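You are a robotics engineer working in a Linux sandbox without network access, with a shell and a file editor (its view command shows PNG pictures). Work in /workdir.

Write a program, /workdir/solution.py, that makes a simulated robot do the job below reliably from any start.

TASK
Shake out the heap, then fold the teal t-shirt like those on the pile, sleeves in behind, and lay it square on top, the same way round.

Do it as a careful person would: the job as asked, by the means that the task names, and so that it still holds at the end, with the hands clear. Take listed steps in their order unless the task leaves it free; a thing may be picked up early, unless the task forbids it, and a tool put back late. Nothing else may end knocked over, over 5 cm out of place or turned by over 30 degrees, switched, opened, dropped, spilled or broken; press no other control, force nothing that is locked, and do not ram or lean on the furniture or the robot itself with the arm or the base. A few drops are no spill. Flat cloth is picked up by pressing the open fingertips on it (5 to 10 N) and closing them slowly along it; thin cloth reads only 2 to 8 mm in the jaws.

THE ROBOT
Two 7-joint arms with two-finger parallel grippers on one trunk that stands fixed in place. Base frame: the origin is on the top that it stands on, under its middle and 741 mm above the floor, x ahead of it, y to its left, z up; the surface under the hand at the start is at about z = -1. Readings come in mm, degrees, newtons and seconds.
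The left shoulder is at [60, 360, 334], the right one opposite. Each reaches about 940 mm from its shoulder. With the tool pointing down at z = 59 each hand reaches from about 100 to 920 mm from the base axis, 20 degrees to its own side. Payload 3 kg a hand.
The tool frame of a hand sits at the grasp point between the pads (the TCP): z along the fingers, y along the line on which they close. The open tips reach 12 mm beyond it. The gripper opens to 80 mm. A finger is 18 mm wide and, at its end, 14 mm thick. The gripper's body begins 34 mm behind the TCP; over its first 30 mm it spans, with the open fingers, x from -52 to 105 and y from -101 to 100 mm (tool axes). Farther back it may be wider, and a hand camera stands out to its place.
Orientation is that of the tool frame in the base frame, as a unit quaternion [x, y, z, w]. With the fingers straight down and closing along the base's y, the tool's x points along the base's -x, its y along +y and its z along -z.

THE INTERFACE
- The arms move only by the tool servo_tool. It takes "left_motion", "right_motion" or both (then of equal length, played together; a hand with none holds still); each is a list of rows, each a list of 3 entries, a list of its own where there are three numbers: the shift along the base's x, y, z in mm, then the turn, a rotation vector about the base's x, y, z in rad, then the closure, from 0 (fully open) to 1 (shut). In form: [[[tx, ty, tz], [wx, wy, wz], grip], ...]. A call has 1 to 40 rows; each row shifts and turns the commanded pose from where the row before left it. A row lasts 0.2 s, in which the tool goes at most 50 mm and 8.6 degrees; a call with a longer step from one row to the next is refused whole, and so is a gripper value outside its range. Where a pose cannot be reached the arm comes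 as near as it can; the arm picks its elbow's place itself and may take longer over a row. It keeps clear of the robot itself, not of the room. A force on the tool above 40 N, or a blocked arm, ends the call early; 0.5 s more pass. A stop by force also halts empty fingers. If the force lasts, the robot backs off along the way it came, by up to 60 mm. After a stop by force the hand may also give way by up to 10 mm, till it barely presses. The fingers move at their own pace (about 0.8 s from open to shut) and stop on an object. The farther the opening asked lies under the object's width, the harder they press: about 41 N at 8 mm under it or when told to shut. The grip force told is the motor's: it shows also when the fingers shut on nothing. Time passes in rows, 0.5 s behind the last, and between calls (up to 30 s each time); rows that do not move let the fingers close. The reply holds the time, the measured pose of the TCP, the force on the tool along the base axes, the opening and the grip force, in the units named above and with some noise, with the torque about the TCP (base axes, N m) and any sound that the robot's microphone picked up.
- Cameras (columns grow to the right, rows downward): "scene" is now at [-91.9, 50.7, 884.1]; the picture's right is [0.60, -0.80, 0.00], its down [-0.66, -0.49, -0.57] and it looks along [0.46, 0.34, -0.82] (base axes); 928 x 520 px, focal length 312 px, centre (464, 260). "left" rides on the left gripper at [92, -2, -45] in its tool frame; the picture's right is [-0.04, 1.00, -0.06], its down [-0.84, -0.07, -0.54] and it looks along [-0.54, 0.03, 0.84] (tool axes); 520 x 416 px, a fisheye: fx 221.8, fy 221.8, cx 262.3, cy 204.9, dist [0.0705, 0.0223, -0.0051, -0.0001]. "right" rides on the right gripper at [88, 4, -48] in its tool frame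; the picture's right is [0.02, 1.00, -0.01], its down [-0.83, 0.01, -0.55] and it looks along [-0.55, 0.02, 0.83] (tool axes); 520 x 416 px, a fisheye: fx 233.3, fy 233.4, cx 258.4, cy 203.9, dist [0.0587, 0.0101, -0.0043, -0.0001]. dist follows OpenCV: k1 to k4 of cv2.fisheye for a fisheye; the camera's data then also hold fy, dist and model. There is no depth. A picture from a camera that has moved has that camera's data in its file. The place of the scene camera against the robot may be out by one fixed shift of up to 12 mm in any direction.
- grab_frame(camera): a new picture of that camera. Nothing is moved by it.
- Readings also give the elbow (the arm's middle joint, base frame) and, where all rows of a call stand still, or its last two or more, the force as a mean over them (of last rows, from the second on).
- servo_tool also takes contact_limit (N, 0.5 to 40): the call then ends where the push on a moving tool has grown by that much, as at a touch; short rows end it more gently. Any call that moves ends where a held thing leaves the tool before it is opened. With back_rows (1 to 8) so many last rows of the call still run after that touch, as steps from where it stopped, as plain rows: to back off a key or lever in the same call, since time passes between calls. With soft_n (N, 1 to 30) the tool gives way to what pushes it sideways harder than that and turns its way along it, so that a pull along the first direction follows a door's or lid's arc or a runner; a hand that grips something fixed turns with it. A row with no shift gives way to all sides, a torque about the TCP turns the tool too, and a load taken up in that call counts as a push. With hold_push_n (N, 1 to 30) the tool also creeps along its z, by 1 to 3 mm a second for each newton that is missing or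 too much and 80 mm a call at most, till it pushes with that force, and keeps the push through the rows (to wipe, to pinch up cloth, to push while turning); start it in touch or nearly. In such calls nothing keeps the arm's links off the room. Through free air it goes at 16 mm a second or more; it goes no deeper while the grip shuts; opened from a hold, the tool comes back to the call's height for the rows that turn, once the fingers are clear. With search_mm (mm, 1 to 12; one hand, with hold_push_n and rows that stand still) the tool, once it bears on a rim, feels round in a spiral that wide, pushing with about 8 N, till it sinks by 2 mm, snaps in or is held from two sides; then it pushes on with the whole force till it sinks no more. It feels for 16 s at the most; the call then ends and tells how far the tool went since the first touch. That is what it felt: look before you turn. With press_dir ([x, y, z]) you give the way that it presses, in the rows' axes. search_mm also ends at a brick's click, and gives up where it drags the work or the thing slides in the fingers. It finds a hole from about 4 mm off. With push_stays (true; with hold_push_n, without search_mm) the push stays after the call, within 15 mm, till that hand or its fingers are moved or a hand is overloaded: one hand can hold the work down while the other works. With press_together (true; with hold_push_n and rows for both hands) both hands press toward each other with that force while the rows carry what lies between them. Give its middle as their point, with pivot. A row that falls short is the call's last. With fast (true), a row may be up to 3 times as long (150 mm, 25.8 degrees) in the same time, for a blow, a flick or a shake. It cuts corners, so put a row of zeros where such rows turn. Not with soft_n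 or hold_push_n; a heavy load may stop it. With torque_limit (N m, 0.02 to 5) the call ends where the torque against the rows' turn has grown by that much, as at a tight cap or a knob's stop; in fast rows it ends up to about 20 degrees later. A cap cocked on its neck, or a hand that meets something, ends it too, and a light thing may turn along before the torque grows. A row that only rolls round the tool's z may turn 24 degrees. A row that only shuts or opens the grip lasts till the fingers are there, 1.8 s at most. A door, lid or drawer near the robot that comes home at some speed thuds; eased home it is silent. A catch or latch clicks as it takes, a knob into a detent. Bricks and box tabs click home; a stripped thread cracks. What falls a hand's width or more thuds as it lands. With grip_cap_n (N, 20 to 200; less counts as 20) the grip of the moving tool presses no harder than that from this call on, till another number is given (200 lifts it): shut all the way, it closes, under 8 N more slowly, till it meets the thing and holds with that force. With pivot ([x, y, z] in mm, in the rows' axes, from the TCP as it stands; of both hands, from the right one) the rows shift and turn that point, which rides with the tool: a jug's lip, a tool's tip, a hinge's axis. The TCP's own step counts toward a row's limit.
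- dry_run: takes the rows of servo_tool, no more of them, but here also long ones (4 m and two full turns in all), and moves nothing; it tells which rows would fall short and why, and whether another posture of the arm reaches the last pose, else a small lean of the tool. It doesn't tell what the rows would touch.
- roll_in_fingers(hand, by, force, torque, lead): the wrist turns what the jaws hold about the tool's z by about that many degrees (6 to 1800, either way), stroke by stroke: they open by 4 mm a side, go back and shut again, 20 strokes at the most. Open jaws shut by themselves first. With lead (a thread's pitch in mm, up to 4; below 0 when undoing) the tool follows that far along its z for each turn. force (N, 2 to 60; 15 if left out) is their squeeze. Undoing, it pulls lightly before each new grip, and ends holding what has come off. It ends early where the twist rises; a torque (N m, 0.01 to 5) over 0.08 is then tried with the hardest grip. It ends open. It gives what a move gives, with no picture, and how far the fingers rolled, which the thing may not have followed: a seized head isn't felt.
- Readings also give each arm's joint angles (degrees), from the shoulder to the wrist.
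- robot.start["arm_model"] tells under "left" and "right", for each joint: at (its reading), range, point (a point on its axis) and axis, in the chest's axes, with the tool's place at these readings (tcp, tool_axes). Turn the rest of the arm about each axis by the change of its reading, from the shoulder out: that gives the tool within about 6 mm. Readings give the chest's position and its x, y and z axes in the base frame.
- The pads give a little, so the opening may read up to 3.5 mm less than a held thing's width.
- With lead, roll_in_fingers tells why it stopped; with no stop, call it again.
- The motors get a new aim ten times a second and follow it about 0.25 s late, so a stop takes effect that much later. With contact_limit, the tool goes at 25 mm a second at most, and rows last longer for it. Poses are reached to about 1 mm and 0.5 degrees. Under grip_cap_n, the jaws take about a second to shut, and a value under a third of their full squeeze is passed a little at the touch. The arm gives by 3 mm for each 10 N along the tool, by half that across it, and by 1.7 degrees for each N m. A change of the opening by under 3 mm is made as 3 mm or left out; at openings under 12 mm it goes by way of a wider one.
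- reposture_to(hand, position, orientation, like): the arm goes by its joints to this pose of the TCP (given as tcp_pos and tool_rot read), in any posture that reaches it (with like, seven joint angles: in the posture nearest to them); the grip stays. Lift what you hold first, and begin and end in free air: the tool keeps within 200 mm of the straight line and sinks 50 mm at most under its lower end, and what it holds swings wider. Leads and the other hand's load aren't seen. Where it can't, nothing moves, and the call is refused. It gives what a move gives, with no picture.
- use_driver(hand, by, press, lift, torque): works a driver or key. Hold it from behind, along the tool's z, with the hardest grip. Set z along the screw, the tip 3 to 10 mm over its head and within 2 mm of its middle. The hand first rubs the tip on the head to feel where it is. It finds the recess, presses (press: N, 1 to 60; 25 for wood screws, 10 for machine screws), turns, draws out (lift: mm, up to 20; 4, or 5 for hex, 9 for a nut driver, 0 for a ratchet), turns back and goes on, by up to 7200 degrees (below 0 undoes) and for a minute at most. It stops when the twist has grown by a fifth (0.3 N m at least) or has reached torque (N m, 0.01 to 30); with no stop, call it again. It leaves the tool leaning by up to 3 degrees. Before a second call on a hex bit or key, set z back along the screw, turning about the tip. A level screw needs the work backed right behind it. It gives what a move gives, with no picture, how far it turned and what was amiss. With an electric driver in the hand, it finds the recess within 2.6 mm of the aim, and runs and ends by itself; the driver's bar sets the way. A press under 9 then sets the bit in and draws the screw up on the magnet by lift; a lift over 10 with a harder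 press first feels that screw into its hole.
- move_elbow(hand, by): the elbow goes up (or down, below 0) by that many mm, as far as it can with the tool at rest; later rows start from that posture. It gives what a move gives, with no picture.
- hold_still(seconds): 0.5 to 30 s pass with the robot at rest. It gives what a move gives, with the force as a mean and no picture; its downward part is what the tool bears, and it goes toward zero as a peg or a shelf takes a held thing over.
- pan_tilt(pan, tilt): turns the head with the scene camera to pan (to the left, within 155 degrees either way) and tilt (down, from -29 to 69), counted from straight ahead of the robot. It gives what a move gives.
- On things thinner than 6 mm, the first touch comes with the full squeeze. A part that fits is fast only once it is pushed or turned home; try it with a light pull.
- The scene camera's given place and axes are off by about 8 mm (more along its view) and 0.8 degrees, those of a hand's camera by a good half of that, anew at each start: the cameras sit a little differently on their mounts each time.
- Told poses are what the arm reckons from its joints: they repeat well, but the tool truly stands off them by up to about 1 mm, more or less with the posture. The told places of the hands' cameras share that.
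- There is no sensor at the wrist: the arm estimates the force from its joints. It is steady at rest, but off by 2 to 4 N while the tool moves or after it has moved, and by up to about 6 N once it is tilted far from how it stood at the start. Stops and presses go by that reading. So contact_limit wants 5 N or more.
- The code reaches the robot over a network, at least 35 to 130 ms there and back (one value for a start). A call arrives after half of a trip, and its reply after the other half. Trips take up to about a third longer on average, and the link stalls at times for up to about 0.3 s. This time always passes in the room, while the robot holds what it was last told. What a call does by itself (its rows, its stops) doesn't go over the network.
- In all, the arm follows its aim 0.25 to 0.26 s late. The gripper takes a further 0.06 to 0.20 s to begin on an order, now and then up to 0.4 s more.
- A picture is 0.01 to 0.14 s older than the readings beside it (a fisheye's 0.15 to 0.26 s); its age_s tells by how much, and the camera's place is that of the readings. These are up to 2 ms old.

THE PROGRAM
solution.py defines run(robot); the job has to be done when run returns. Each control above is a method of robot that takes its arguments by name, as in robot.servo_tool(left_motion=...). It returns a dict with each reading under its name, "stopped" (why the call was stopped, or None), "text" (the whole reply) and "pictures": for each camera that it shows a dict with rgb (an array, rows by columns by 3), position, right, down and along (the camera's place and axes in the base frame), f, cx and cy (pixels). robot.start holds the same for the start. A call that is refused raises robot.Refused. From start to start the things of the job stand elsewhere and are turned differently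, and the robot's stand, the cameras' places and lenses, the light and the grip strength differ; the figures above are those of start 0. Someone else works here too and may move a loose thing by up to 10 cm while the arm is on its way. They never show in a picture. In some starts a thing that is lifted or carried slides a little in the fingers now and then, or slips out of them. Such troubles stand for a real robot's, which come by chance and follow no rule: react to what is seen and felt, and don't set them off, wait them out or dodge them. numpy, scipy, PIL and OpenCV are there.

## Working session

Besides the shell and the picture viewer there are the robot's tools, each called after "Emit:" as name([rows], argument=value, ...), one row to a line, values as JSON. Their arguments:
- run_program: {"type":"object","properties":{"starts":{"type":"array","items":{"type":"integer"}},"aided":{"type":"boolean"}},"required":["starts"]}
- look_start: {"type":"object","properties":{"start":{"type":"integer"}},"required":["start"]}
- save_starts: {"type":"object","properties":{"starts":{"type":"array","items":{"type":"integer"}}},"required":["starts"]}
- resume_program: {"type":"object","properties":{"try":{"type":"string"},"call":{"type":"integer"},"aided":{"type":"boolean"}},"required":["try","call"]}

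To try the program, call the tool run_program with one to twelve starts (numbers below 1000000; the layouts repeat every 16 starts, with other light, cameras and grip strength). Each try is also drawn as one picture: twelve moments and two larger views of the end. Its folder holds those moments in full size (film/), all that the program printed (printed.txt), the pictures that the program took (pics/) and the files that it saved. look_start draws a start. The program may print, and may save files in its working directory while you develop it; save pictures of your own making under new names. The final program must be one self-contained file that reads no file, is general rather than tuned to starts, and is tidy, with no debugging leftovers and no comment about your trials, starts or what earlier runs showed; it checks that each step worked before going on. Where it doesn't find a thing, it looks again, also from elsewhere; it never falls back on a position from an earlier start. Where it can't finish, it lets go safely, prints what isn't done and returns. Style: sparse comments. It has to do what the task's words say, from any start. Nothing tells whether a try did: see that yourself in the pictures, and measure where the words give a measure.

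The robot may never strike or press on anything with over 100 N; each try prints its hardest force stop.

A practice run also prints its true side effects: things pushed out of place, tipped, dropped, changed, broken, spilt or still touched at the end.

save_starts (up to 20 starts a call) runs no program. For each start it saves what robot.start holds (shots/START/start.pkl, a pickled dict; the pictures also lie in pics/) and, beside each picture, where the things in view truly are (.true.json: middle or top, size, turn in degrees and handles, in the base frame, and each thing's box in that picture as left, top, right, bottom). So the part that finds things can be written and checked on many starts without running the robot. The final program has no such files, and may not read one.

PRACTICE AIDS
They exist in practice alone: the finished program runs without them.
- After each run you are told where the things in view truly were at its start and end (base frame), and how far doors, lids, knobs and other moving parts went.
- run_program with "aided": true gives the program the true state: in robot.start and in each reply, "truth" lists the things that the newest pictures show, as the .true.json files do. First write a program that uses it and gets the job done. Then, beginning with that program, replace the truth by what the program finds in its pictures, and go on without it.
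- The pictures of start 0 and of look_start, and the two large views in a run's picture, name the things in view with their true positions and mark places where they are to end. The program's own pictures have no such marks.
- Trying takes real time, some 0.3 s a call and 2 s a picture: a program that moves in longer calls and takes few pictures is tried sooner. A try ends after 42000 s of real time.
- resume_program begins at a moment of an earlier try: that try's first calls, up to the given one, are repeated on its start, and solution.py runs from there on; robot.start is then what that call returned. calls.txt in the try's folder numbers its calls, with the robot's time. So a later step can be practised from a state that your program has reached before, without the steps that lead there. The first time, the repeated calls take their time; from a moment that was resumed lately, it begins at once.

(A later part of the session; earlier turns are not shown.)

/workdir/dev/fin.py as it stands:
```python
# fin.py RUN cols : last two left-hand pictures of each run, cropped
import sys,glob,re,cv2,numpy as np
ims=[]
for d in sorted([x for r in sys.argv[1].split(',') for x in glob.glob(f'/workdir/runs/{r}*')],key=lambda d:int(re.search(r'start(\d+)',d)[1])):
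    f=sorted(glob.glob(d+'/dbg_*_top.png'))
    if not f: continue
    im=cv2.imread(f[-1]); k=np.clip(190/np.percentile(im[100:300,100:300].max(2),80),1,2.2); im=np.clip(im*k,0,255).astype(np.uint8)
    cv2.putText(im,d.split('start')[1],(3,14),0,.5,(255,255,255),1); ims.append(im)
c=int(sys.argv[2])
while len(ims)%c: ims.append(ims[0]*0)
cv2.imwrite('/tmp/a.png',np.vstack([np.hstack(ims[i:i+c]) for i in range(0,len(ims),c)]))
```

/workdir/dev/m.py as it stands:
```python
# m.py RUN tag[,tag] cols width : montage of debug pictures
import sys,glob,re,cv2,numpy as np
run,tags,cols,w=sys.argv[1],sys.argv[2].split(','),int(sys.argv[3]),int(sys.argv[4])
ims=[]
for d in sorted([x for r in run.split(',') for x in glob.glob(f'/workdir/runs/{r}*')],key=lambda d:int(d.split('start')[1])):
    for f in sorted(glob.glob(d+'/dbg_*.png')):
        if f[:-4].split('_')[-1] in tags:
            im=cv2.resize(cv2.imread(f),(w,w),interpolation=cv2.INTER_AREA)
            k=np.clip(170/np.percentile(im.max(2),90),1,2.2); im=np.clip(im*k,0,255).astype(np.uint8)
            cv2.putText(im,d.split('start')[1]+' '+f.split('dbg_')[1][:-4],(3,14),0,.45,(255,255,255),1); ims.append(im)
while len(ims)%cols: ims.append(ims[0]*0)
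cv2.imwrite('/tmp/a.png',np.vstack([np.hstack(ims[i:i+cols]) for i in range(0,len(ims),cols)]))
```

Emit:
run_program(starts=[68,70,71,83,84,85,86,87,88,89,90,91], aided=true)

```text
start 68: the program ran to its end; ended at 294 s after 137 calls; force stops 0; side effects: none; picture: runs/063_start68/film.png
truly, at the start (base frame, mm): teal t-shirt middle [389.0, 273.0, 24.0], its own corners (two of the hem, then the upper outer ends) [[312.0, 253.0, -6.0], [381.0, 275.0, -6.0], [456.0, 186.0, -6.0], [320.0, 338.0, -6.0]], the middle of its top edge [475.0, 267.0, -2.0], 21% lying open; centre cap middle [461.0, 517.0, 12.0], turned 82.0 degrees; hour hand middle [409.0, 510.0, 10.0], turned 172.0 degrees; quarter marker middle [362.0, 502.0, 8.0], turned 82.0 degrees; hour marker middle [367.0, 541.0, 8.0], turned 82.0 degrees; hour marker middle [356.0, 462.0, 8.0], turned 82.0 degrees; dial nut middle [470.0, 577.0, 10.0], turned 82.0 degrees; hour marker middle [373.0, 581.0, 8.0], turned 82.0 degrees; quarter marker middle [320.0, 508.0, 8.0], turned 82.0 degrees; hour marker middle [326.0, 547.0, 8.0], turned 82.0 degrees; clock parts board middle [445.0, 550.0, 1.0], turned -98.0 degrees; hour marker middle [314.0, 468.0, 8.0], turned 82.0 degrees; hour marker middle [332.0, 587.0, 8.0], turned 82.0 degrees; quarter marker middle [379.0, 620.0, 8.0], turned 82.0 degrees; minute hand middle [426.0, 622.0, 10.0], turned 172.0 degrees; clock movement middle [544.0, 581.0, 24.0], turned -98.0 degrees
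truly, at the end (base frame, mm): teal t-shirt middle [150.0, 567.0, 34.0], its own corners (two of the hem, then the upper outer ends) [[252.0, 602.0, 31.0], [201.0, 484.0, 42.0], [157.0, 588.0, 21.0], [148.0, 556.0, 30.0]], the middle of its top edge [251.0, 531.0, 33.0], 26% lying open; folded teal t-shirt middle [159.0, 564.0, 16.0]; hour marker middle [332.0, 587.0, 8.0], turned 82.0 degrees; quarter marker middle [337.0, 626.0, 8.0], turned 82.0 degrees; hour marker middle [326.0, 547.0, 8.0], turned 82.0 degrees; hour marker middle [343.0, 666.0, 8.0], turned 82.0 degrees; quarter marker middle [320.0, 508.0, 8.0], turned 82.0 degrees; hour marker middle [373.0, 581.0, 8.0], turned 82.0 degrees; hour marker middle [314.0, 468.0, 8.0], turned 82.0 degrees; quarter marker middle [379.0, 620.0, 8.0], turned 82.0 degrees; hour marker middle [367.0, 541.0, 8.0], turned 82.0 degrees; quarter marker middle [362.0, 502.0, 8.0], turned 82.0 degrees; hour marker middle [356.0, 462.0, 8.0], turned 82.0 degrees; yellow towel middle [392.0, -437.0, 17.0], its own corners [[301.0, -385.0, 14.0], [347.0, -494.0, -7.0], [492.0, -435.0, -7.0], [341.0, -362.0, -7.0]], 19% lying open; minute hand middle [426.0, 622.0, 10.0], turned 172.0 degrees; hour hand middle [409.0, 510.0, 10.0], turned 172.0 degrees
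The shirt lies folded on the pile.

start 70: the program ran to its end; ended at 284 s after 137 calls; force stops 0; side effects: none; picture: runs/063_start70/film.png
truly, at the start (base frame, mm): teal t-shirt middle [467.0, 243.0, 26.0], its own corners (two of the hem, then the upper outer ends) [[388.0, 254.0, -5.0], [461.0, 248.0, -5.0], [497.0, 137.0, -5.0], [428.0, 329.0, -5.0]], the middle of its top edge [545.0, 205.0, -1.0], 21% lying open; centre cap middle [418.0, 514.0, 13.0], turned 86.0 degrees; dial nut middle [422.0, 574.0, 11.0], turned 86.0 degrees; hour hand middle [367.0, 503.0, 11.0], turned 176.0 degrees; hour marker middle [323.0, 530.0, 10.0], turned 86.0 degrees; hour marker middle [326.0, 570.0, 10.0], turned 86.0 degrees; quarter marker middle [321.0, 491.0, 10.0], turned 86.0 degrees; clock parts board middle [400.0, 546.0, 3.0], turned -94.0 degrees; clock movement middle [496.0, 584.0, 26.0], turned -94.0 degrees; rubber washer middle [426.0, 634.0, 10.0], turned 86.0 degrees; minute hand middle [375.0, 616.0, 11.0], turned 176.0 degrees; quarter marker middle [328.0, 610.0, 10.0], turned 86.0 degrees; hour marker middle [318.0, 451.0, 10.0], turned 86.0 degrees; hour marker middle [281.0, 533.0, 10.0], turned 86.0 degrees; hour marker middle [284.0, 573.0, 10.0], turned 86.0 degrees; quarter marker middle [279.0, 493.0, 10.0], turned 86.0 degrees
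truly, at the end (base frame, mm): teal t-shirt middle [89.0, 610.0, 36.0], its own corners (two of the hem, then the upper outer ends) [[171.0, 679.0, 42.0], [174.0, 574.0, 41.0], [103.0, 673.0, 23.0], [125.0, 571.0, 33.0]], the middle of its top edge [192.0, 610.0, 34.0], 25% lying open; folded teal t-shirt middle [107.0, 609.0, 18.0]; hour marker middle [289.0, 653.0, 10.0], turned 86.0 degrees; quarter marker middle [286.0, 613.0, 10.0], turned 86.0 degrees; hour marker middle [284.0, 573.0, 10.0], turned 86.0 degrees; hour marker middle [331.0, 650.0, 10.0], turned 86.0 degrees; hour marker middle [281.0, 533.0, 10.0], turned 86.0 degrees; quarter marker middle [328.0, 610.0, 10.0], turned 86.0 degrees; hour marker middle [326.0, 570.0, 10.0], turned 86.0 degrees; quarter marker middle [279.0, 493.0, 10.0], turned 86.0 degrees; yellow towel middle [426.0, -442.0, 18.0], its own corners [[331.0, -398.0, 16.0], [386.0, -503.0, -5.0], [526.0, -432.0, -5.0], [370.0, -372.0, -5.0]], 19% lying open; hour marker middle [323.0, 530.0, 10.0], turned 86.0 degrees; minute hand middle [375.0, 616.0, 11.0], turned 176.0 degrees; hour marker middle [276.0, 453.0, 10.0], turned 86.0 degrees; quarter marker middle [321.0, 491.0, 10.0], turned 86.0 degrees; clock parts board middle [400.0, 546.0, 3.0], turned -94.0 degrees
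The shirt lies folded on the pile.

start 71: the program ran to its end; ended at 328 s after 152 calls; force stops 0; side effects: none; picture: runs/063_start71/film.png
truly, at the start (base frame, mm): teal t-shirt middle [375.0, 449.0, 28.0], its own corners (two of the hem, then the upper outer ends) [[299.0, 426.0, -2.0], [368.0, 451.0, -2.0], [446.0, 365.0, -3.0], [304.0, 511.0, -3.0]], the middle of its top edge [462.0, 447.0, 2.0], 21% lying open; centre cap middle [300.0, 717.0, 15.0], turned 96.0 degrees; hour marker middle [212.0, 636.0, 12.0], turned 96.0 degrees; hour hand middle [252.0, 697.0, 13.0], turned -174.0 degrees; quarter marker middle [208.0, 676.0, 12.0], turned 96.0 degrees; hour marker middle [170.0, 632.0, 12.0], turned 96.0 degrees; clock movement middle [364.0, 799.0, 28.0], turned -84.0 degrees; dial nut middle [293.0, 776.0, 14.0], turned 96.0 degrees; clock parts board middle [277.0, 744.0, 5.0], turned -84.0 degrees; hour marker middle [203.0, 716.0, 12.0], turned 96.0 degrees; quarter marker middle [166.0, 671.0, 12.0], turned 96.0 degrees
truly, at the end (base frame, mm): teal t-shirt middle [-25.0, 673.0, 36.0], its own corners (two of the hem, then the upper outer ends) [[61.0, 719.0, 33.0], [61.0, 655.0, 34.0], [10.0, 721.0, 26.0], [-16.0, 639.0, 33.0]], the middle of its top edge [87.0, 681.0, 35.0], 28% lying open; folded teal t-shirt middle [-10.0, 685.0, 19.0]; folded teal t-shirt middle [-5.0, 691.0, 4.0]; hour marker middle [157.0, 751.0, 12.0], turned 96.0 degrees; quarter marker middle [153.0, 791.0, 12.0], turned 96.0 degrees; hour marker middle [162.0, 711.0, 12.0], turned 96.0 degrees; hour marker middle [148.0, 830.0, 12.0], turned 96.0 degrees; quarter marker middle [166.0, 671.0, 12.0], turned 96.0 degrees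; hour marker middle [170.0, 632.0, 12.0], turned 96.0 degrees; hour marker middle [199.0, 755.0, 12.0], turned 96.0 degrees; quarter marker middle [194.0, 795.0, 12.0], turned 96.0 degrees; hour marker middle [203.0, 716.0, 12.0], turned 96.0 degrees; hour marker middle [190.0, 835.0, 12.0], turned 96.0 degrees; quarter marker middle [208.0, 676.0, 12.0], turned 96.0 degrees; yellow towel middle [476.0, -223.0, 21.0], its own corners [[375.0, -195.0, 19.0], [447.0, -290.0, -3.0], [573.0, -196.0, -3.0], [408.0, -165.0, -3.0]], 19% lying open; hour marker middle [212.0, 636.0, 12.0], turned 96.0 degrees
Setback in shaking out and halving the shirt: the shirt has moved
The shirt lies folded on the pile.

start 83: the program ran to its end; ended at 320 s after 147 calls; force stops 0; side effects: none; picture: runs/063_start83/film.png
truly, at the start (base frame, mm): teal t-shirt middle [516.0, 381.0, 27.0], its own corners (two of the hem, then the upper outer ends) [[438.0, 365.0, -3.0], [509.0, 383.0, -3.0], [579.0, 290.0, -4.0], [451.0, 449.0, -4.0]], the middle of its top edge [602.0, 370.0, 0.0], 21% lying open; hour marker middle [306.0, 581.0, 11.0], turned 92.0 degrees; hour marker middle [348.0, 582.0, 11.0], turned 92.0 degrees; quarter marker middle [305.0, 621.0, 11.0], turned 92.0 degrees; quarter marker middle [347.0, 622.0, 11.0], turned 92.0 degrees; hour hand middle [392.0, 639.0, 12.0], turned -178.0 degrees; hour marker middle [304.0, 661.0, 11.0], turned 92.0 degrees; hour marker middle [346.0, 662.0, 11.0], turned 92.0 degrees; centre cap middle [442.0, 655.0, 14.0], turned 92.0 degrees; hour marker middle [303.0, 701.0, 11.0], turned 92.0 degrees; hour marker middle [345.0, 702.0, 11.0], turned 92.0 degrees; folded teal t-shirt middle [128.0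, 649.0, 25.0]; clock parts board middle [421.0, 684.0, 4.0], turned -88.0 degrees; folded teal t-shirt middle [134.0, 655.0, 5.0]; dial nut middle [440.0, 715.0, 13.0], turned 92.0 degrees; quarter marker middle [301.0, 741.0, 11.0], turned 92.0 degrees
truly, at the end (base frame, mm): teal t-shirt middle [109.0, 642.0, 38.0], its own corners (two of the hem, then the upper outer ends) [[194.0, 627.0, 35.0], [175.0, 610.0, 40.0], [147.0, 692.0, 31.0], [104.0, 629.0, 32.0]], the middle of its top edge [217.0, 614.0, 35.0], 24% lying open; folded teal t-shirt middle [128.0, 650.0, 19.0]; folded teal t-shirt middle [134.0, 655.0, 3.0]; hour marker middle [303.0, 701.0, 11.0], turned 92.0 degrees; quarter marker middle [301.0, 741.0, 11.0], turned 92.0 degrees; hour marker middle [304.0, 661.0, 11.0], turned 92.0 degrees; quarter marker middle [305.0, 621.0, 11.0], turned 92.0 degrees; hour marker middle [345.0, 702.0, 11.0], turned 92.0 degrees; hour marker middle [306.0, 581.0, 11.0], turned 92.0 degrees; quarter marker middle [343.0, 742.0, 11.0], turned 92.0 degrees; hour marker middle [346.0, 662.0, 11.0], turned 92.0 degrees; hour marker middle [342.0, 782.0, 11.0], turned 92.0 degrees; yellow towel middle [449.0, -322.0, 20.0], its own corners [[353.0, -278.0, 17.0], [408.0, -383.0, -4.0], [548.0, -312.0, -4.0], [392.0, -252.0, -4.0]], 19% lying open; quarter marker middle [347.0, 622.0, 11.0], turned 92.0 degrees; hour marker middle [348.0, 582.0, 11.0], turned 92.0 degrees; minute hand middle [389.0, 752.0, 12.0], turned -178.0 degrees
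The shirt lies folded on the pile.

start 84: the program ran to its end; ended at 369 s after 186 calls; force stops 0; side effects: none; picture: runs/063_start84/film.png
truly, at the start (base frame, mm): teal t-shirt middle [388.0, 273.0, 24.0], its own corners (two of the hem, then the upper outer ends) [[312.0, 253.0, -6.0], [381.0, 276.0, -6.0], [456.0, 186.0, -6.0], [320.0, 338.0, -6.0]], the middle of its top edge [475.0, 268.0, -2.0], 21% lying open; quarter marker middle [361.0, 502.0, 8.0], turned 82.0 degrees; quarter marker middle [320.0, 508.0, 8.0], turned 82.0 degrees; hour marker middle [367.0, 541.0, 8.0], turned 82.0 degrees; hour marker middle [326.0, 547.0, 8.0], turned 82.0 degrees; hour marker middle [356.0, 462.0, 8.0], turned 82.0 degrees; hour marker middle [314.0, 468.0, 8.0], turned 82.0 degrees; hour hand middle [409.0, 511.0, 10.0], turned 172.0 degrees; hour marker middle [373.0, 581.0, 8.0], turned 82.0 degrees; hour marker middle [331.0, 587.0, 8.0], turned 82.0 degrees; centre cap middle [461.0, 518.0, 12.0], turned 82.0 degrees; quarter marker middle [379.0, 620.0, 8.0], turned 82.0 degrees; quarter marker middle [337.0, 626.0, 8.0], turned 82.0 degrees; clock parts board middle [445.0, 550.0, 1.0], turned -98.0 degrees; dial nut middle [469.0, 577.0, 10.0], turned 82.0 degrees; minute hand middle [425.0, 622.0, 10.0], turned 172.0 degrees
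truly, at the end (base frame, mm): teal t-shirt middle [281.0, -86.0, 5.0], its own corners (two of the hem, then the upper outer ends) [[203.0, -64.0, 6.0], [196.0, -200.0, 46.0], [226.0, -149.0, -5.0], [277.0, -63.0, 12.0]], the middle of its top edge [173.0, -69.0, -6.0], 31% lying open; yellow towel middle [392.0, -436.0, 17.0], its own corners [[301.0, -385.0, 14.0], [347.0, -494.0, -7.0], [492.0, -435.0, -7.0], [341.0, -362.0, -7.0]], 19% lying open
Setback in folding the second side: the first side did not fold over
Setback in shaking out and halving the shirt: the fingers closed on nothing
Setback in shaking out and halving the shirt: the fingers closed on nothing
Setback in shaking out and halving the shirt: the fingers closed on nothing
Not done: shaking out and halving the shirt, folding the first side, folding the second side, laying it on the pile, squaring it, smoothing it

start 85: the program ran to its end; ended at 496 s after 254 calls; force stops 1, the hardest at 40 N; side effects: none; picture: runs/063_start85/film.png
truly, at the start (base frame, mm): teal t-shirt middle [483.0, 270.0, 25.0], its own corners (two of the hem, then the upper outer ends) [[409.0, 297.0, -5.0], [478.0, 276.0, -5.0], [489.0, 160.0, -5.0], [463.0, 362.0, -5.0]], the middle of its top edge [551.0, 216.0, -1.0], 20% lying open; centre cap middle [450.0, 508.0, 12.0], turned 83.0 degrees; hour hand middle [399.0, 499.0, 11.0], turned 173.0 degrees; dial nut middle [458.0, 567.0, 11.0], turned 83.0 degrees; quarter marker middle [351.0, 490.0, 9.0], turned 83.0 degrees; hour marker middle [356.0, 529.0, 9.0], turned 83.0 degrees; clock parts board middle [434.0, 540.0, 2.0], turned -97.0 degrees; hour marker middle [361.0, 569.0, 9.0], turned 83.0 degrees; hour marker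 middle [347.0, 450.0, 9.0], turned 83.0 degrees; clock movement middle [532.0, 573.0, 25.0], turned -97.0 degrees; rubber washer middle [465.0, 627.0, 10.0], turned 83.0 degrees; minute hand middle [413.0, 612.0, 11.0], turned 173.0 degrees; quarter marker middle [366.0, 609.0, 9.0], turned 83.0 degrees; quarter marker middle [310.0, 495.0, 9.0], turned 83.0 degrees; hour marker middle [315.0, 534.0, 9.0], turned 83.0 degrees; hour marker middle [319.0, 574.0, 9.0], turned 83.0 degrees
truly, at the end (base frame, mm): teal t-shirt middle [473.0, 38.0, 10.0], its own corners (two of the hem, then the upper outer ends) [[550.0, 164.0, -5.0], [423.0, -34.0, 7.0], [495.0, -93.0, 26.0], [393.0, 169.0, -2.0]], the middle of its top edge [467.0, -65.0, -5.0], 28% lying open; hour hand middle [399.0, 499.0, 11.0], turned 173.0 degrees; yellow towel middle [403.0, -448.0, 18.0], its own corners [[310.0, -398.0, 15.0], [359.0, -506.0, -6.0], [503.0, -444.0, -6.0], [350.0, -375.0, -6.0]], 19% lying open; quarter marker middle [310.0, 495.0, 9.0], turned 83.0 degrees; clock parts board middle [434.0, 540.0, 2.0], turned -97.0 degrees
Setback in folding the second side: the first side did not fold over
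Setback in shaking out and halving the shirt: stopped in row 7 (left hand): the force on the tool passed its limit at 40 N (the readings are from after the stop); the commanded pose is now the measured one
Setback in shaking out and halving the shirt: the fingers closed on nothing
Setback in shaking out and halving the shirt: the collar did not lie flat
Not done: shaking out and halving the shirt, folding the first side, folding the second side, laying it on the pile, squaring it, smoothing it

start 86: the program ran to its end; ended at 591 s after 301 calls; force stops 0; side effects: none; picture: runs/063_start86/film.png
truly, at the start (base frame, mm): teal t-shirt middle [467.0, 244.0, 26.0], its own corners (two of the hem, then the upper outer ends) [[388.0, 254.0, -5.0], [461.0, 248.0, -5.0], [497.0, 137.0, -5.0], [428.0, 330.0, -5.0]], the middle of its top edge [545.0, 205.0, -1.0], 21% lying open; centre cap middle [418.0, 514.0, 13.0], turned 86.0 degrees; hour hand middle [367.0, 503.0, 11.0], turned 176.0 degrees; quarter marker middle [320.0, 491.0, 10.0], turned 86.0 degrees; hour marker middle [318.0, 451.0, 10.0], turned 86.0 degrees; hour marker middle [323.0, 531.0, 10.0], turned 86.0 degrees; dial nut middle [422.0, 574.0, 11.0], turned 86.0 degrees; clock parts board middle [400.0, 546.0, 3.0], turned -94.0 degrees; quarter marker middle [279.0, 493.0, 10.0], turned 86.0 degrees; hour marker middle [326.0, 570.0, 10.0], turned 86.0 degrees; hour marker middle [276.0, 453.0, 10.0], turned 86.0 degrees; hour marker middle [281.0, 533.0, 10.0], turned 86.0 degrees; clock movement middle [496.0, 584.0, 26.0], turned -94.0 degrees; quarter marker middle [328.0, 610.0, 10.0], turned 86.0 degrees; hour marker middle [284.0, 573.0, 10.0], turned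 86.0 degrees; minute hand middle [375.0, 616.0, 11.0], turned 176.0 degrees
truly, at the end (base frame, mm): teal t-shirt middle [89.0, 624.0, 37.0], its own corners (two of the hem, then the upper outer ends) [[175.0, 626.0, 35.0], [175.0, 596.0, 42.0], [101.0, 699.0, 29.0], [120.0, 619.0, 37.0]], the middle of its top edge [197.0, 610.0, 40.0], 22% lying open; folded teal t-shirt middle [106.0, 610.0, 18.0]; hour marker middle [289.0, 653.0, 10.0], turned 86.0 degrees; quarter marker middle [286.0, 613.0, 10.0], turned 86.0 degrees; hour marker middle [284.0, 573.0, 10.0], turned 86.0 degrees; hour marker middle [281.0, 533.0, 10.0], turned 86.0 degrees; hour marker middle [331.0, 650.0, 10.0], turned 86.0 degrees; quarter marker middle [328.0, 610.0, 10.0], turned 86.0 degrees; hour marker middle [326.0, 570.0, 10.0], turned 86.0 degrees; quarter marker middle [279.0, 493.0, 10.0], turned 86.0 degrees; yellow towel middle [426.0, -442.0, 18.0], its own corners [[331.0, -398.0, 16.0], [386.0, -503.0, -5.0], [526.0, -432.0, -5.0], [370.0, -372.0, -5.0]], 19% lying open; hour marker middle [323.0, 531.0, 10.0], turned 86.0 degrees; minute hand middle [375.0, 616.0, 11.0], turned 176.0 degrees; hour marker middle [276.0, 453.0, 10.0], turned 86.0 degrees; quarter marker middle [320.0, 491.0, 10.0], turned 86.0 degrees; hour marker middle [318.0, 451.0, 10.0], turned 86.0 degrees
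Setback in folding the second side: the first side did not fold over
The shirt lies folded on the pile.

start 87: the program ran to its end; ended at 300 s after 134 calls; force stops 0; side effects: none; picture: runs/063_start87/film.png
truly, at the start (base frame, mm): teal t-shirt middle [375.0, 449.0, 28.0], its own corners (two of the hem, then the upper outer ends) [[299.0, 426.0, -2.0], [368.0, 451.0, -2.0], [446.0, 365.0, -3.0], [304.0, 511.0, -3.0]], the middle of its top edge [462.0, 447.0, 2.0], 21% lying open; yellow towel middle [476.0, -223.0, 21.0], its own corners [[374.0, -197.0, 18.0], [447.0, -290.0, -3.0], [573.0, -196.0, -3.0], [408.0, -165.0, -3.0]], 19% lying open; centre cap middle [300.0, 717.0, 15.0], turned 96.0 degrees; hour marker middle [212.0, 636.0, 12.0], turned 96.0 degrees; hour hand middle [252.0, 697.0, 13.0], turned -174.0 degrees; quarter marker middle [208.0, 676.0, 12.0], turned 96.0 degrees
truly, at the end (base frame, mm): teal t-shirt middle [-32.0, 681.0, 37.0], its own corners (two of the hem, then the upper outer ends) [[59.0, 707.0, 36.0], [42.0, 652.0, 34.0], [-22.0, 776.0, 33.0], [-11.0, 634.0, 35.0]], the middle of its top edge [79.0, 672.0, 34.0], 23% lying open; folded teal t-shirt middle [-10.0, 685.0, 20.0]; folded teal t-shirt middle [-5.0, 691.0, 4.0]; hour marker middle [157.0, 751.0, 12.0], turned 96.0 degrees; quarter marker middle [153.0, 791.0, 12.0], turned 96.0 degrees; hour marker middle [162.0, 711.0, 12.0], turned 96.0 degrees; hour marker middle [148.0, 830.0, 12.0], turned 96.0 degrees; quarter marker middle [166.0, 671.0, 12.0], turned 96.0 degrees; hour marker middle [199.0, 755.0, 12.0], turned 96.0 degrees; quarter marker middle [194.0, 795.0, 12.0], turned 96.0 degrees; hour marker middle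 [170.0, 632.0, 12.0], turned 96.0 degrees; hour marker middle [203.0, 716.0, 12.0], turned 96.0 degrees; hour marker middle [190.0, 835.0, 12.0], turned 96.0 degrees; quarter marker middle [208.0, 676.0, 12.0], turned 96.0 degrees; yellow towel middle [476.0, -223.0, 21.0], its own corners [[375.0, -194.0, 20.0], [447.0, -290.0, -3.0], [573.0, -196.0, -3.0], [408.0, -165.0, -3.0]], 19% lying open; hour marker middle [212.0, 636.0, 12.0], turned 96.0 degrees
The shirt lies folded on the pile.

start 88: the program ran to its end; ended at 322 s after 143 calls; force stops 0; side effects: none; picture: runs/063_start88/film.png
truly, at the start (base frame, mm): teal t-shirt middle [411.0, 272.0, 23.0], its own corners (two of the hem, then the upper outer ends) [[337.0, 302.0, -7.0], [406.0, 279.0, -7.0], [413.0, 162.0, -7.0], [393.0, 365.0, -7.0]], the middle of its top edge [477.0, 216.0, -3.0], 21% lying open; centre cap middle [364.0, 552.0, 10.0], turned 81.0 degrees; hour marker middle [258.0, 497.0, 7.0], turned 81.0 degrees; hour hand middle [312.0, 545.0, 9.0], turned 171.0 degrees; quarter marker middle [264.0, 537.0, 7.0], turned 81.0 degrees; hour marker middle [271.0, 576.0, 7.0], turned 81.0 degrees; hour marker middle [217.0, 504.0, 7.0], turned 81.0 degrees; quarter marker middle [223.0, 543.0, 7.0], turned 81.0 degrees; dial nut middle [373.0, 611.0, 9.0], turned 81.0 degrees; clock parts board middle [349.0, 584.0, 0.0], turned -99.0 degrees; hour marker middle [277.0, 616.0, 7.0], turned 81.0 degrees; hour marker middle [229.0, 583.0, 7.0], turned 81.0 degrees; clock movement middle [448.0, 615.0, 23.0], turned -99.0 degrees; hour marker middle [235.0, 623.0, 7.0], turned 81.0 degrees; quarter marker middle [283.0, 656.0, 7.0], turned 81.0 degrees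; minute hand middle [330.0, 657.0, 9.0], turned 171.0 degrees
truly, at the end (base frame, mm): teal t-shirt middle [40.0, 621.0, 33.0], its own corners (two of the hem, then the upper outer ends) [[134.0, 659.0, 28.0], [91.0, 582.0, 36.0], [70.0, 674.0, 26.0], [53.0, 581.0, 27.0]], the middle of its top edge [155.0, 623.0, 32.0], 26% lying open; folded teal t-shirt middle [56.0, 630.0, 15.0]; folded teal t-shirt middle [63.0, 636.0, -1.0]; quarter marker middle [241.0, 662.0, 7.0], turned 81.0 degrees; hour marker middle [235.0, 623.0, 7.0], turned 81.0 degrees; hour marker middle [248.0, 702.0, 7.0], turned 81.0 degrees; hour marker middle [229.0, 583.0, 7.0], turned 81.0 degrees; quarter marker middle [223.0, 543.0, 7.0], turned 81.0 degrees; yellow towel middle [285.0, -401.0, 16.0], its own corners [[194.0, -349.0, 13.0], [239.0, -458.0, -8.0], [385.0, -401.0, -8.0], [235.0, -327.0, -8.0]], 19% lying open; quarter marker middle [283.0, 656.0, 7.0], turned 81.0 degrees; hour marker middle [277.0, 616.0, 7.0], turned 81.0 degrees; hour marker middle [289.0, 695.0, 7.0], turned 81.0 degrees; hour marker middle [271.0, 576.0, 7.0], turned 81.0 degrees; hour marker middle [217.0, 504.0, 7.0], turned 81.0 degrees; quarter marker middle [264.0, 537.0, 7.0], turned 81.0 degrees; hour marker middle [258.0, 497.0, 7.0], turned 81.0 degrees
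The shirt lies folded on the pile.

start 89: the program ran to its end; ended at 285 s after 135 calls; force stops 0; side effects: none; picture: runs/063_start89/film.png
truly, at the start (base frame, mm): teal t-shirt middle [447.0, 231.0, 32.0], its own corners (two of the hem, then the upper outer ends) [[370.0, 250.0, 1.0], [442.0, 237.0, 1.0], [465.0, 123.0, 1.0], [417.0, 321.0, 1.0]], the middle of its top edge [520.0, 185.0, 5.0], 20% lying open; centre cap middle [383.0, 494.0, 19.0], turned 82.0 degrees; hour hand middle [332.0, 487.0, 17.0], turned 172.0 degrees; hour marker middle [278.0, 439.0, 16.0], turned 82.0 degrees; quarter marker middle [284.0, 478.0, 16.0], turned 82.0 degrees; hour marker middle [290.0, 518.0, 16.0], turned 82.0 degrees; dial nut middle [392.0, 553.0, 17.0], turned 82.0 degrees; hour marker middle [236.0, 445.0, 16.0], turned 82.0 degrees; clock parts board middle [368.0, 526.0, 9.0], turned -98.0 degrees; quarter marker middle [242.0, 484.0, 16.0], turned 82.0 degrees; hour marker middle [295.0, 557.0, 16.0], turned 82.0 degrees; hour marker middle [248.0, 524.0, 16.0], turned 82.0 degrees; clock movement middle [466.0, 557.0, 32.0], turned -98.0 degrees; hour marker middle [254.0, 563.0, 16.0], turned 82.0 degrees; quarter marker middle [301.0, 597.0, 16.0], turned 82.0 degrees; minute hand middle [348.0, 599.0, 17.0], turned 172.0 degrees
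truly, at the end (base frame, mm): teal t-shirt middle [61.0, 570.0, 39.0], its own corners (two of the hem, then the upper outer ends) [[163.0, 592.0, 38.0], [121.0, 492.0, 42.0], [91.0, 615.0, 31.0], [52.0, 544.0, 37.0]], the middle of its top edge [168.0, 535.0, 37.0], 27% lying open; folded teal t-shirt middle [74.0, 570.0, 22.0]; folded teal t-shirt middle [82.0, 574.0, 7.0]; quarter marker middle [260.0, 603.0, 16.0], turned 82.0 degrees; hour marker middle [254.0, 563.0, 16.0], turned 82.0 degrees; hour marker middle [266.0, 643.0, 16.0], turned 82.0 degrees; hour marker middle [248.0, 524.0, 16.0], turned 82.0 degrees; quarter marker middle [242.0, 484.0, 16.0], turned 82.0 degrees; quarter marker middle [301.0, 597.0, 16.0], turned 82.0 degrees; hour marker middle [295.0, 557.0, 16.0], turned 82.0 degrees; hour marker middle [307.0, 636.0, 16.0], turned 82.0 degrees; hour marker middle [290.0, 518.0, 16.0], turned 82.0 degrees; hour marker middle [236.0, 445.0, 16.0], turned 82.0 degrees; yellow towel middle [313.0, -460.0, 24.0], its own corners [[221.0, -408.0, 22.0], [268.0, -517.0, 1.0], [413.0, -459.0, 1.0], [262.0, -386.0, 1.0]], 19% lying open; quarter marker middle [284.0, 478.0, 16.0], turned 82.0 degrees; minute hand middle [348.0, 599.0, 17.0], turned 172.0 degrees
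The shirt lies folded on the pile.

start 90: the program ran to its end; ended at 288 s after 142 calls; force stops 0; side effects: none; picture: runs/063_start90/film.png
truly, at the start (base frame, mm): teal t-shirt middle [331.0, 378.0, 22.0], its own corners (two of the hem, then the upper outer ends) [[256.0, 353.0, -9.0], [324.0, 380.0, -9.0], [404.0, 295.0, -9.0], [259.0, 438.0, -9.0]], the middle of its top edge [418.0, 378.0, -5.0], 21% lying open; centre cap middle [214.0, 629.0, 9.0], turned 99.0 degrees; clock movement middle [275.0, 714.0, 22.0], turned -81.0 degrees; dial nut middle [205.0, 688.0, 7.0], turned 99.0 degrees; hour hand middle [167.0, 607.0, 7.0], turned -171.0 degrees; clock parts board middle [190.0, 655.0, -1.0], turned -81.0 degrees; rubber washer middle [196.0, 747.0, 6.0], turned 99.0 degrees; minute hand middle [150.0, 719.0, 7.0], turned -171.0 degrees; yellow towel middle [424.0, -305.0, 14.0], its own corners [[322.0, -281.0, 12.0], [398.0, -372.0, -9.0], [520.0, -274.0, -9.0], [354.0, -248.0, -9.0]], 19% lying open; clock leaflet middle [411.0, 929.0, 123.0], turned -81.0 degrees
truly, at the end (base frame, mm): teal t-shirt middle [-106.0, 657.0, 30.0], its own corners (two of the hem, then the upper outer ends) [[-36.0, 734.0, 31.0], [-6.0, 624.0, 27.0], [-94.0, 697.0, 18.0], [-81.0, 613.0, 23.0]], the middle of its top edge [2.0, 684.0, 30.0], 27% lying open; folded teal t-shirt middle [-93.0, 653.0, 13.0]; folded teal t-shirt middle [-88.0, 660.0, -3.0]; hour marker middle [58.0, 737.0, 6.0], turned 99.0 degrees; quarter marker middle [64.0, 697.0, 6.0], turned 99.0 degrees; hour marker middle [70.0, 658.0, 6.0], turned 99.0 degrees; hour marker middle [76.0, 618.0, 6.0], turned 99.0 degrees; yellow towel middle [425.0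, -306.0, 10.0], its own corners [[321.0, -292.0, -1.0], [398.0, -372.0, -9.0], [519.0, -274.0, -9.0], [354.0, -248.0, -9.0]], 19% lying open; hour marker middle [100.0, 743.0, 6.0], turned 99.0 degrees; quarter marker middle [106.0, 703.0, 6.0], turned 99.0 degrees; hour marker middle [112.0, 664.0, 6.0], turned 99.0 degrees; quarter marker middle [82.0, 579.0, 6.0], turned 99.0 degrees; hour marker middle [118.0, 624.0, 6.0], turned 99.0 degrees; hour marker middle [88.0, 539.0, 6.0], turned 99.0 degrees; quarter marker middle [124.0, 585.0, 6.0], turned 99.0 degrees; minute hand middle [150.0, 719.0, 7.0], turned -171.0 degrees
The shirt lies folded on the pile.

start 91: the program ran to its end; ended at 305 s after 141 calls; force stops 0; side effects: none; picture: runs/063_start91/film.png
truly, at the start (base frame, mm): teal t-shirt middle [338.0, 477.0, 23.0], its own corners (two of the hem, then the upper outer ends) [[262.0, 454.0, -7.0], [330.0, 479.0, -7.0], [409.0, 393.0, -8.0], [267.0, 539.0, -8.0]], the middle of its top edge [424.0, 475.0, -4.0], 20% lying open; centre cap middle [184.0, 664.0, 10.0], turned 103.0 degrees
truly, at the end (base frame, mm): teal t-shirt middle [-124.0, 638.0, 34.0], its own corners (two of the hem, then the upper outer ends) [[-52.0, 700.0, 28.0], [-51.0, 593.0, 40.0], [-115.0, 662.0, 29.0], [-139.0, 630.0, 30.0]], the middle of its top edge [-16.0, 662.0, 32.0], 27% lying open; folded teal t-shirt middle [-119.0, 640.0, 15.0]; folded teal t-shirt middle [-115.0, 648.0, -1.0]; quarter marker middle [29.0, 720.0, 7.0], turned 103.0 degrees; hour marker middle [20.0, 758.0, 7.0], turned 103.0 degrees; hour marker middle [38.0, 681.0, 7.0], turned 103.0 degrees; hour marker middle [48.0, 642.0, 7.0], turned 103.0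 degrees; quarter marker middle [70.0, 729.0, 7.0], turned 103.0 degrees; hour marker middle [61.0, 768.0, 7.0], turned 103.0 degrees; quarter marker middle [57.0, 603.0, 7.0], turned 103.0 degrees; hour marker middle [79.0, 690.0, 7.0], turned 103.0 degrees; hour marker middle [89.0, 651.0, 7.0], turned 103.0 degrees; yellow towel middle [475.0, -249.0, 13.0], its own corners [[369.0, -236.0, 10.0], [453.0, -317.0, -8.0], [566.0, -209.0, -8.0], [399.0, -198.0, -8.0]], 20% lying open; hour marker middle [66.0, 564.0, 7.0], turned 103.0 degrees; quarter marker middle [98.0, 613.0, 7.0], turned 103.0 degrees; minute hand middle [113.0, 748.0, 8.0], turned -167.0 degrees
The shirt lies folded on the pile.
```

```bash
cd /workdir && python3 dev/r.py 063 && python3 dev/fin.py 063 4
```

```text
== 68 full=0
    chk95/0 taut211 taut212 slv[225,240] neck[218,7] c1=86[120,232] pk218x178 jaws71
    print 7 -62 shown 86 over 38 top 39 | (-115,-89)(104,-122)(85,49)(-96,49) top 83 tip(-7,28) neck(86,-74)
    print 9 -6 shown 92 over 15 top 37 | (-112,-60)(89,-91)(93,74)(-93,96) top 70 tip(-6,28) neck(90,-16)
    print 8 -11 shown 94 over 13 top 22 | (-114,-61)(87,-94)(88,87)(-95,96) top 56 tip(-6,28) neck(93,-17)
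== 70 full=0
    chk93/0 taut199 taut196 slv[221,254] neck[210,8] c1=78[118,238] pk211x165 jaws47
    print -2 -49 shown 92 over 26 top 33 | (-105,27)(-113,-110)(85,-115)(65,41) top 80 tip(0,54) neck(82,-56)
    print -2 -8 shown 93 over 17 top 30 | (-112,61)(-114,-89)(83,-90)(64,78) top 72 tip(0,57) neck(80,-16)
    print -5 -5 shown 95 over 10 top 17 | (-115,68)(-114,-89)(82,-88)(62,87) top 56 tip(0,57) neck(82,-14)
== 71 full=0
    chk37/0 !!SETBACK the shirt has moved  taut217 taut217 slv[251,216] neck[214,-3] c1=77[125,237] pk213x171 jaws61
    print 5 -59 shown 90 over 31 top 39 | (-96,44)(-123,-88)(95,-113)(93,26) top 96 tip(30,35) neck(95,-65)
    print 3 -12 shown 98 over 26 top 30 | (-96,90)(-124,-77)(86,-108)(87,71) top 74 tip(29,35) neck(95,-20)
    print 2 -11 shown 98 over 22 top 19 | (-101,95)(-126,-76)(86,-108)(81,80) top 54 tip(29,35) neck(97,-18)
== 83 full=1
    chk100/0 taut214 taut212 slv[202,209] neck[218,5] c1=73[133,207] pk216x145 jaws46
    print 2 -51 shown 92 over 32 top 48 | (-119,-92)(105,-109)(102,7)(-90,41) top 79 tip(24,41) neck(90,-68)
    print 2 -17 shown 92 over 30 top 40 | (-118,-70)(89,-102)(98,49)(-89,69) top 74 tip(21,45) neck(93,-35)
    print 2 -7 shown 92 over 23 top 27 | (-117,-71)(90,-94)(103,53)(-86,80) top 60 tip(21,45) neck(97,-26)
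== 84 full=1
    chk83/0 taut211 taut208 slv[201,188] slv[204,187] slv[198,188] neck[217,5] c1=73[152,188] !!SETBACK the first side did not fold over  chk100/0 !!SETBACK the fingers closed on nothing  chk58/0 !!SETBACK the fingers closed on nothing  chk60/0 !!SETBACK the fingers closed on nothing 
== 85 full=1
    chk100/0 taut191 taut212 taut205 slv[195,176] slv[195,186] slv[197,189] neck[212,6] c1=67[158,181] !!SETBACK the first side did not fold over  chk100/0 !!SETBACK stopped in row 7 (left hand): the force on the tool passed its limit at 40 N (the  chk100/0 !!SETBACK the fingers closed on nothing  chk100/0 taut151 taut153 slv[149,38]N slv[145,42]N slv[144,56]N !!SETBACK the collar did not lie flat 
== 86 full=1
    chk100/0 taut207 taut205 slv[229,179] slv[222,182] slv[221,182] neck[216,2] c1=64[149,181] !!SETBACK the first side did not fold over  chk100/0 taut159 taut158 chk100/0 taut199 taut196 chk100/0 taut233 taut235 slv[203,218] slv[205,193] neck[212,-4] c1=63[128,198] pk215x138 jaws47
    print 2 -51 shown 82 over 27 top 45 | (-103,37)(-115,-81)(112,-95)(105,20) top 93 tip(13,45) neck(99,-46)
    print -0 -6 shown 94 over 26 top 37 | (-102,86)(-121,-40)(106,-64)(106,54) top 74 tip(7,88) neck(95,-11)
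    print -3 -2 shown 97 over 24 top 27 | (-106,90)(-121,-41)(104,-61)(105,59) top 58 tip(7,89) neck(95,-7)
== 87 full=0
    chk89/0 taut201 taut205 slv[221,243] neck[212,3] c1=77[127,242] pk212x161 jaws46
    print 3 -52 shown 91 over 26 top 43 | (-105,24)(-118,-108)(90,-117)(87,13) top 81 tip(10,58) neck(87,-74)
    print 3 -15 shown 95 over 27 top 40 | (-101,61)(-121,-74)(90,-88)(88,47) top 77 tip(10,83) neck(84,-43)
    print -0 -12 shown 98 over 22 top 23 | (-106,71)(-122,-74)(101,-81)(91,49) top 57 tip(9,87) neck(88,-34)
== 88 full=0
    chk100/0 taut196 taut197 slv[237,229] neck[225,-6] c1=80[137,248] pk226x168 jaws46
    print 7 -58 shown 92 over 35 top 38 | (-110,23)(-111,-116)(111,-116)(76,38) top 72 tip(19,39) neck(94,-50)
    print 8 -17 shown 95 over 21 top 32 | (-110,59)(-110,-100)(109,-89)(78,74) top 66 tip(17,43) neck(98,-14)
    print 4 -10 shown 97 over 14 top 18 | (-108,72)(-111,-96)(104,-89)(84,81) top 53 tip(16,42) neck(102,-6)
== 89 full=0
    chk100/0 taut200 taut201 slv[230,235] neck[220,2] c1=76[125,242] pk222x178 jaws72
    print 9 -54 shown 91 over 27 top 34 | (-99,-108)(121,-97)(72,55)(-97,45) top 84 tip(11,39) neck(97,-51)
    print 7 -16 shown 95 over 11 top 31 | (-106,-94)(102,-88)(87,75)(-103,73) top 75 tip(8,47) neck(100,-11)
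    print 5 -14 shown 96 over 8 top 17 | (-105,-96)(102,-87)(93,74)(-102,84) top 58 tip(8,46) neck(102,-12)
== 90 full=0
    chk100/0 taut236 taut238 slv[251,230] neck[214,4] c1=65[113,245] pk214x182 jaws78
    print 17 -54 shown 78 over 30 top 34 | (-97,38)(-106,-88)(120,-87)(87,55) top 96 tip(14,46) neck(102,-38)
    print 6 7 shown 96 over 16 top 30 | (-97,91)(-107,-62)(94,-84)(91,96) top 77 tip(15,45) neck(104,10)
    print 5 9 shown 97 over 10 top 18 | (-102,94)(-109,-62)(93,-85)(92,99) top 48 tip(13,44) neck(104,11)
== 91 full=0
    chk82/0 taut206 taut202 slv[251,206]N neck[221,-12] c1=73[140,248] pk223x188 jaws78
    print 17 -41 shown 91 over 40 top 46 | (-97,48)(-85,-103)(100,-118)(101,41) top 78 tip(10,11) neck(104,-44)
    print 18 -13 shown 87 over 15 top 37 | (-97,72)(-86,-87)(98,-105)(98,65) top 80 tip(9,12) neck(102,-18)
    print 14 -10 shown 90 over 14 top 20 | (-100,80)(-86,-89)(100,-103)(88,81) top 66 tip(10,12) neck(105,-15)
```

View /tmp/a.png

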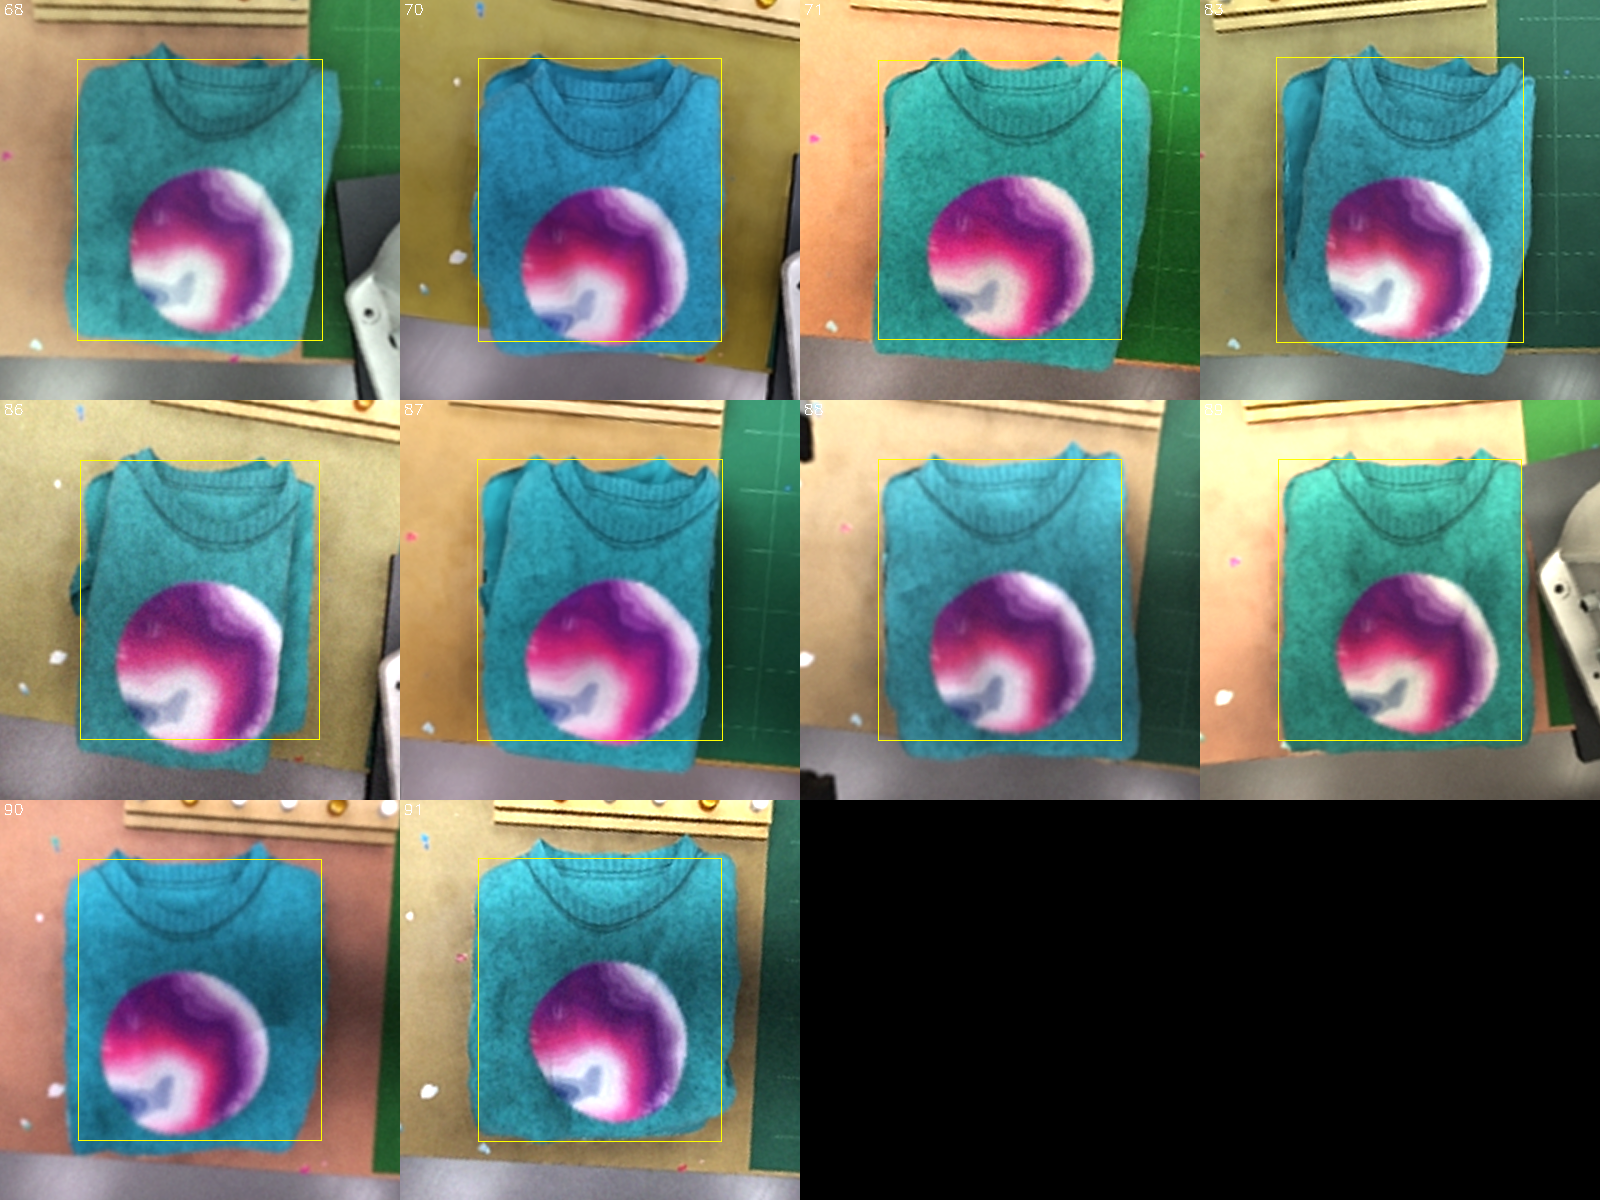

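```bash
cd /workdir && python3 dev/m.py 063 side,packet 6 1800; for d in runs/063*; do echo $d $(grep -h "piletruth" $d/log.txt | sed -n 5p); done
```

```text
runs/063_start68 piletruth corners (42,518,4)(236,463,9)(288,614,8)(65,655,5) top 13
runs/063_start70 piletruth corners (-12,667,24)(0,528,23)(204,524,29)(187,710,31) top 34
runs/063_start71 piletruth corners (-134,729,26)(-107,592,26)(96,609,32)(60,792,34) top 37
runs/063_start83 piletruth corners (13,597,7)(211,552,12)(232,736,13)(30,736,8) top 15
runs/063_start84 piletruth corners (42,518,4)(236,463,9)(288,614,8)(65,655,5) top 13
runs/063_start85 piletruth corners (38,633,23)(25,495,23)(225,454,29)(242,639,31) top 34
runs/063_start86 piletruth corners (-12,667,24)(0,528,23)(204,524,29)(187,710,31) top 34
runs/063_start87 piletruth corners (-134,729,26)(-107,592,26)(96,609,32)(60,792,34) top 37
runs/063_start88 piletruth corners (-54,702,21)(-59,562,21)(142,533,27)(149,719,29) top 32
runs/063_start89 piletruth corners (-53,527,29)(138,457,35)(183,637,37)(-20,662,30) top 40
runs/063_start90 piletruth corners (-211,708,3)(-188,571,2)(14,583,6)(-17,765,7) top 10
runs/063_start91 piletruth corners (-247,673,21)(-208,539,20)(-7,575,26)(-60,754,28) top 31
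```

View /tmp/a.png

```text
read_image /tmp/a.png failed: ret.returncode=1, ret.stderr=b'convert: the picture is 10800x7200 pixels; each side may be at most 4096\n'
```

```bash
cd /workdir && python3 dev/m.py 063 side,packet 6 300
```

```text
(no output)
```

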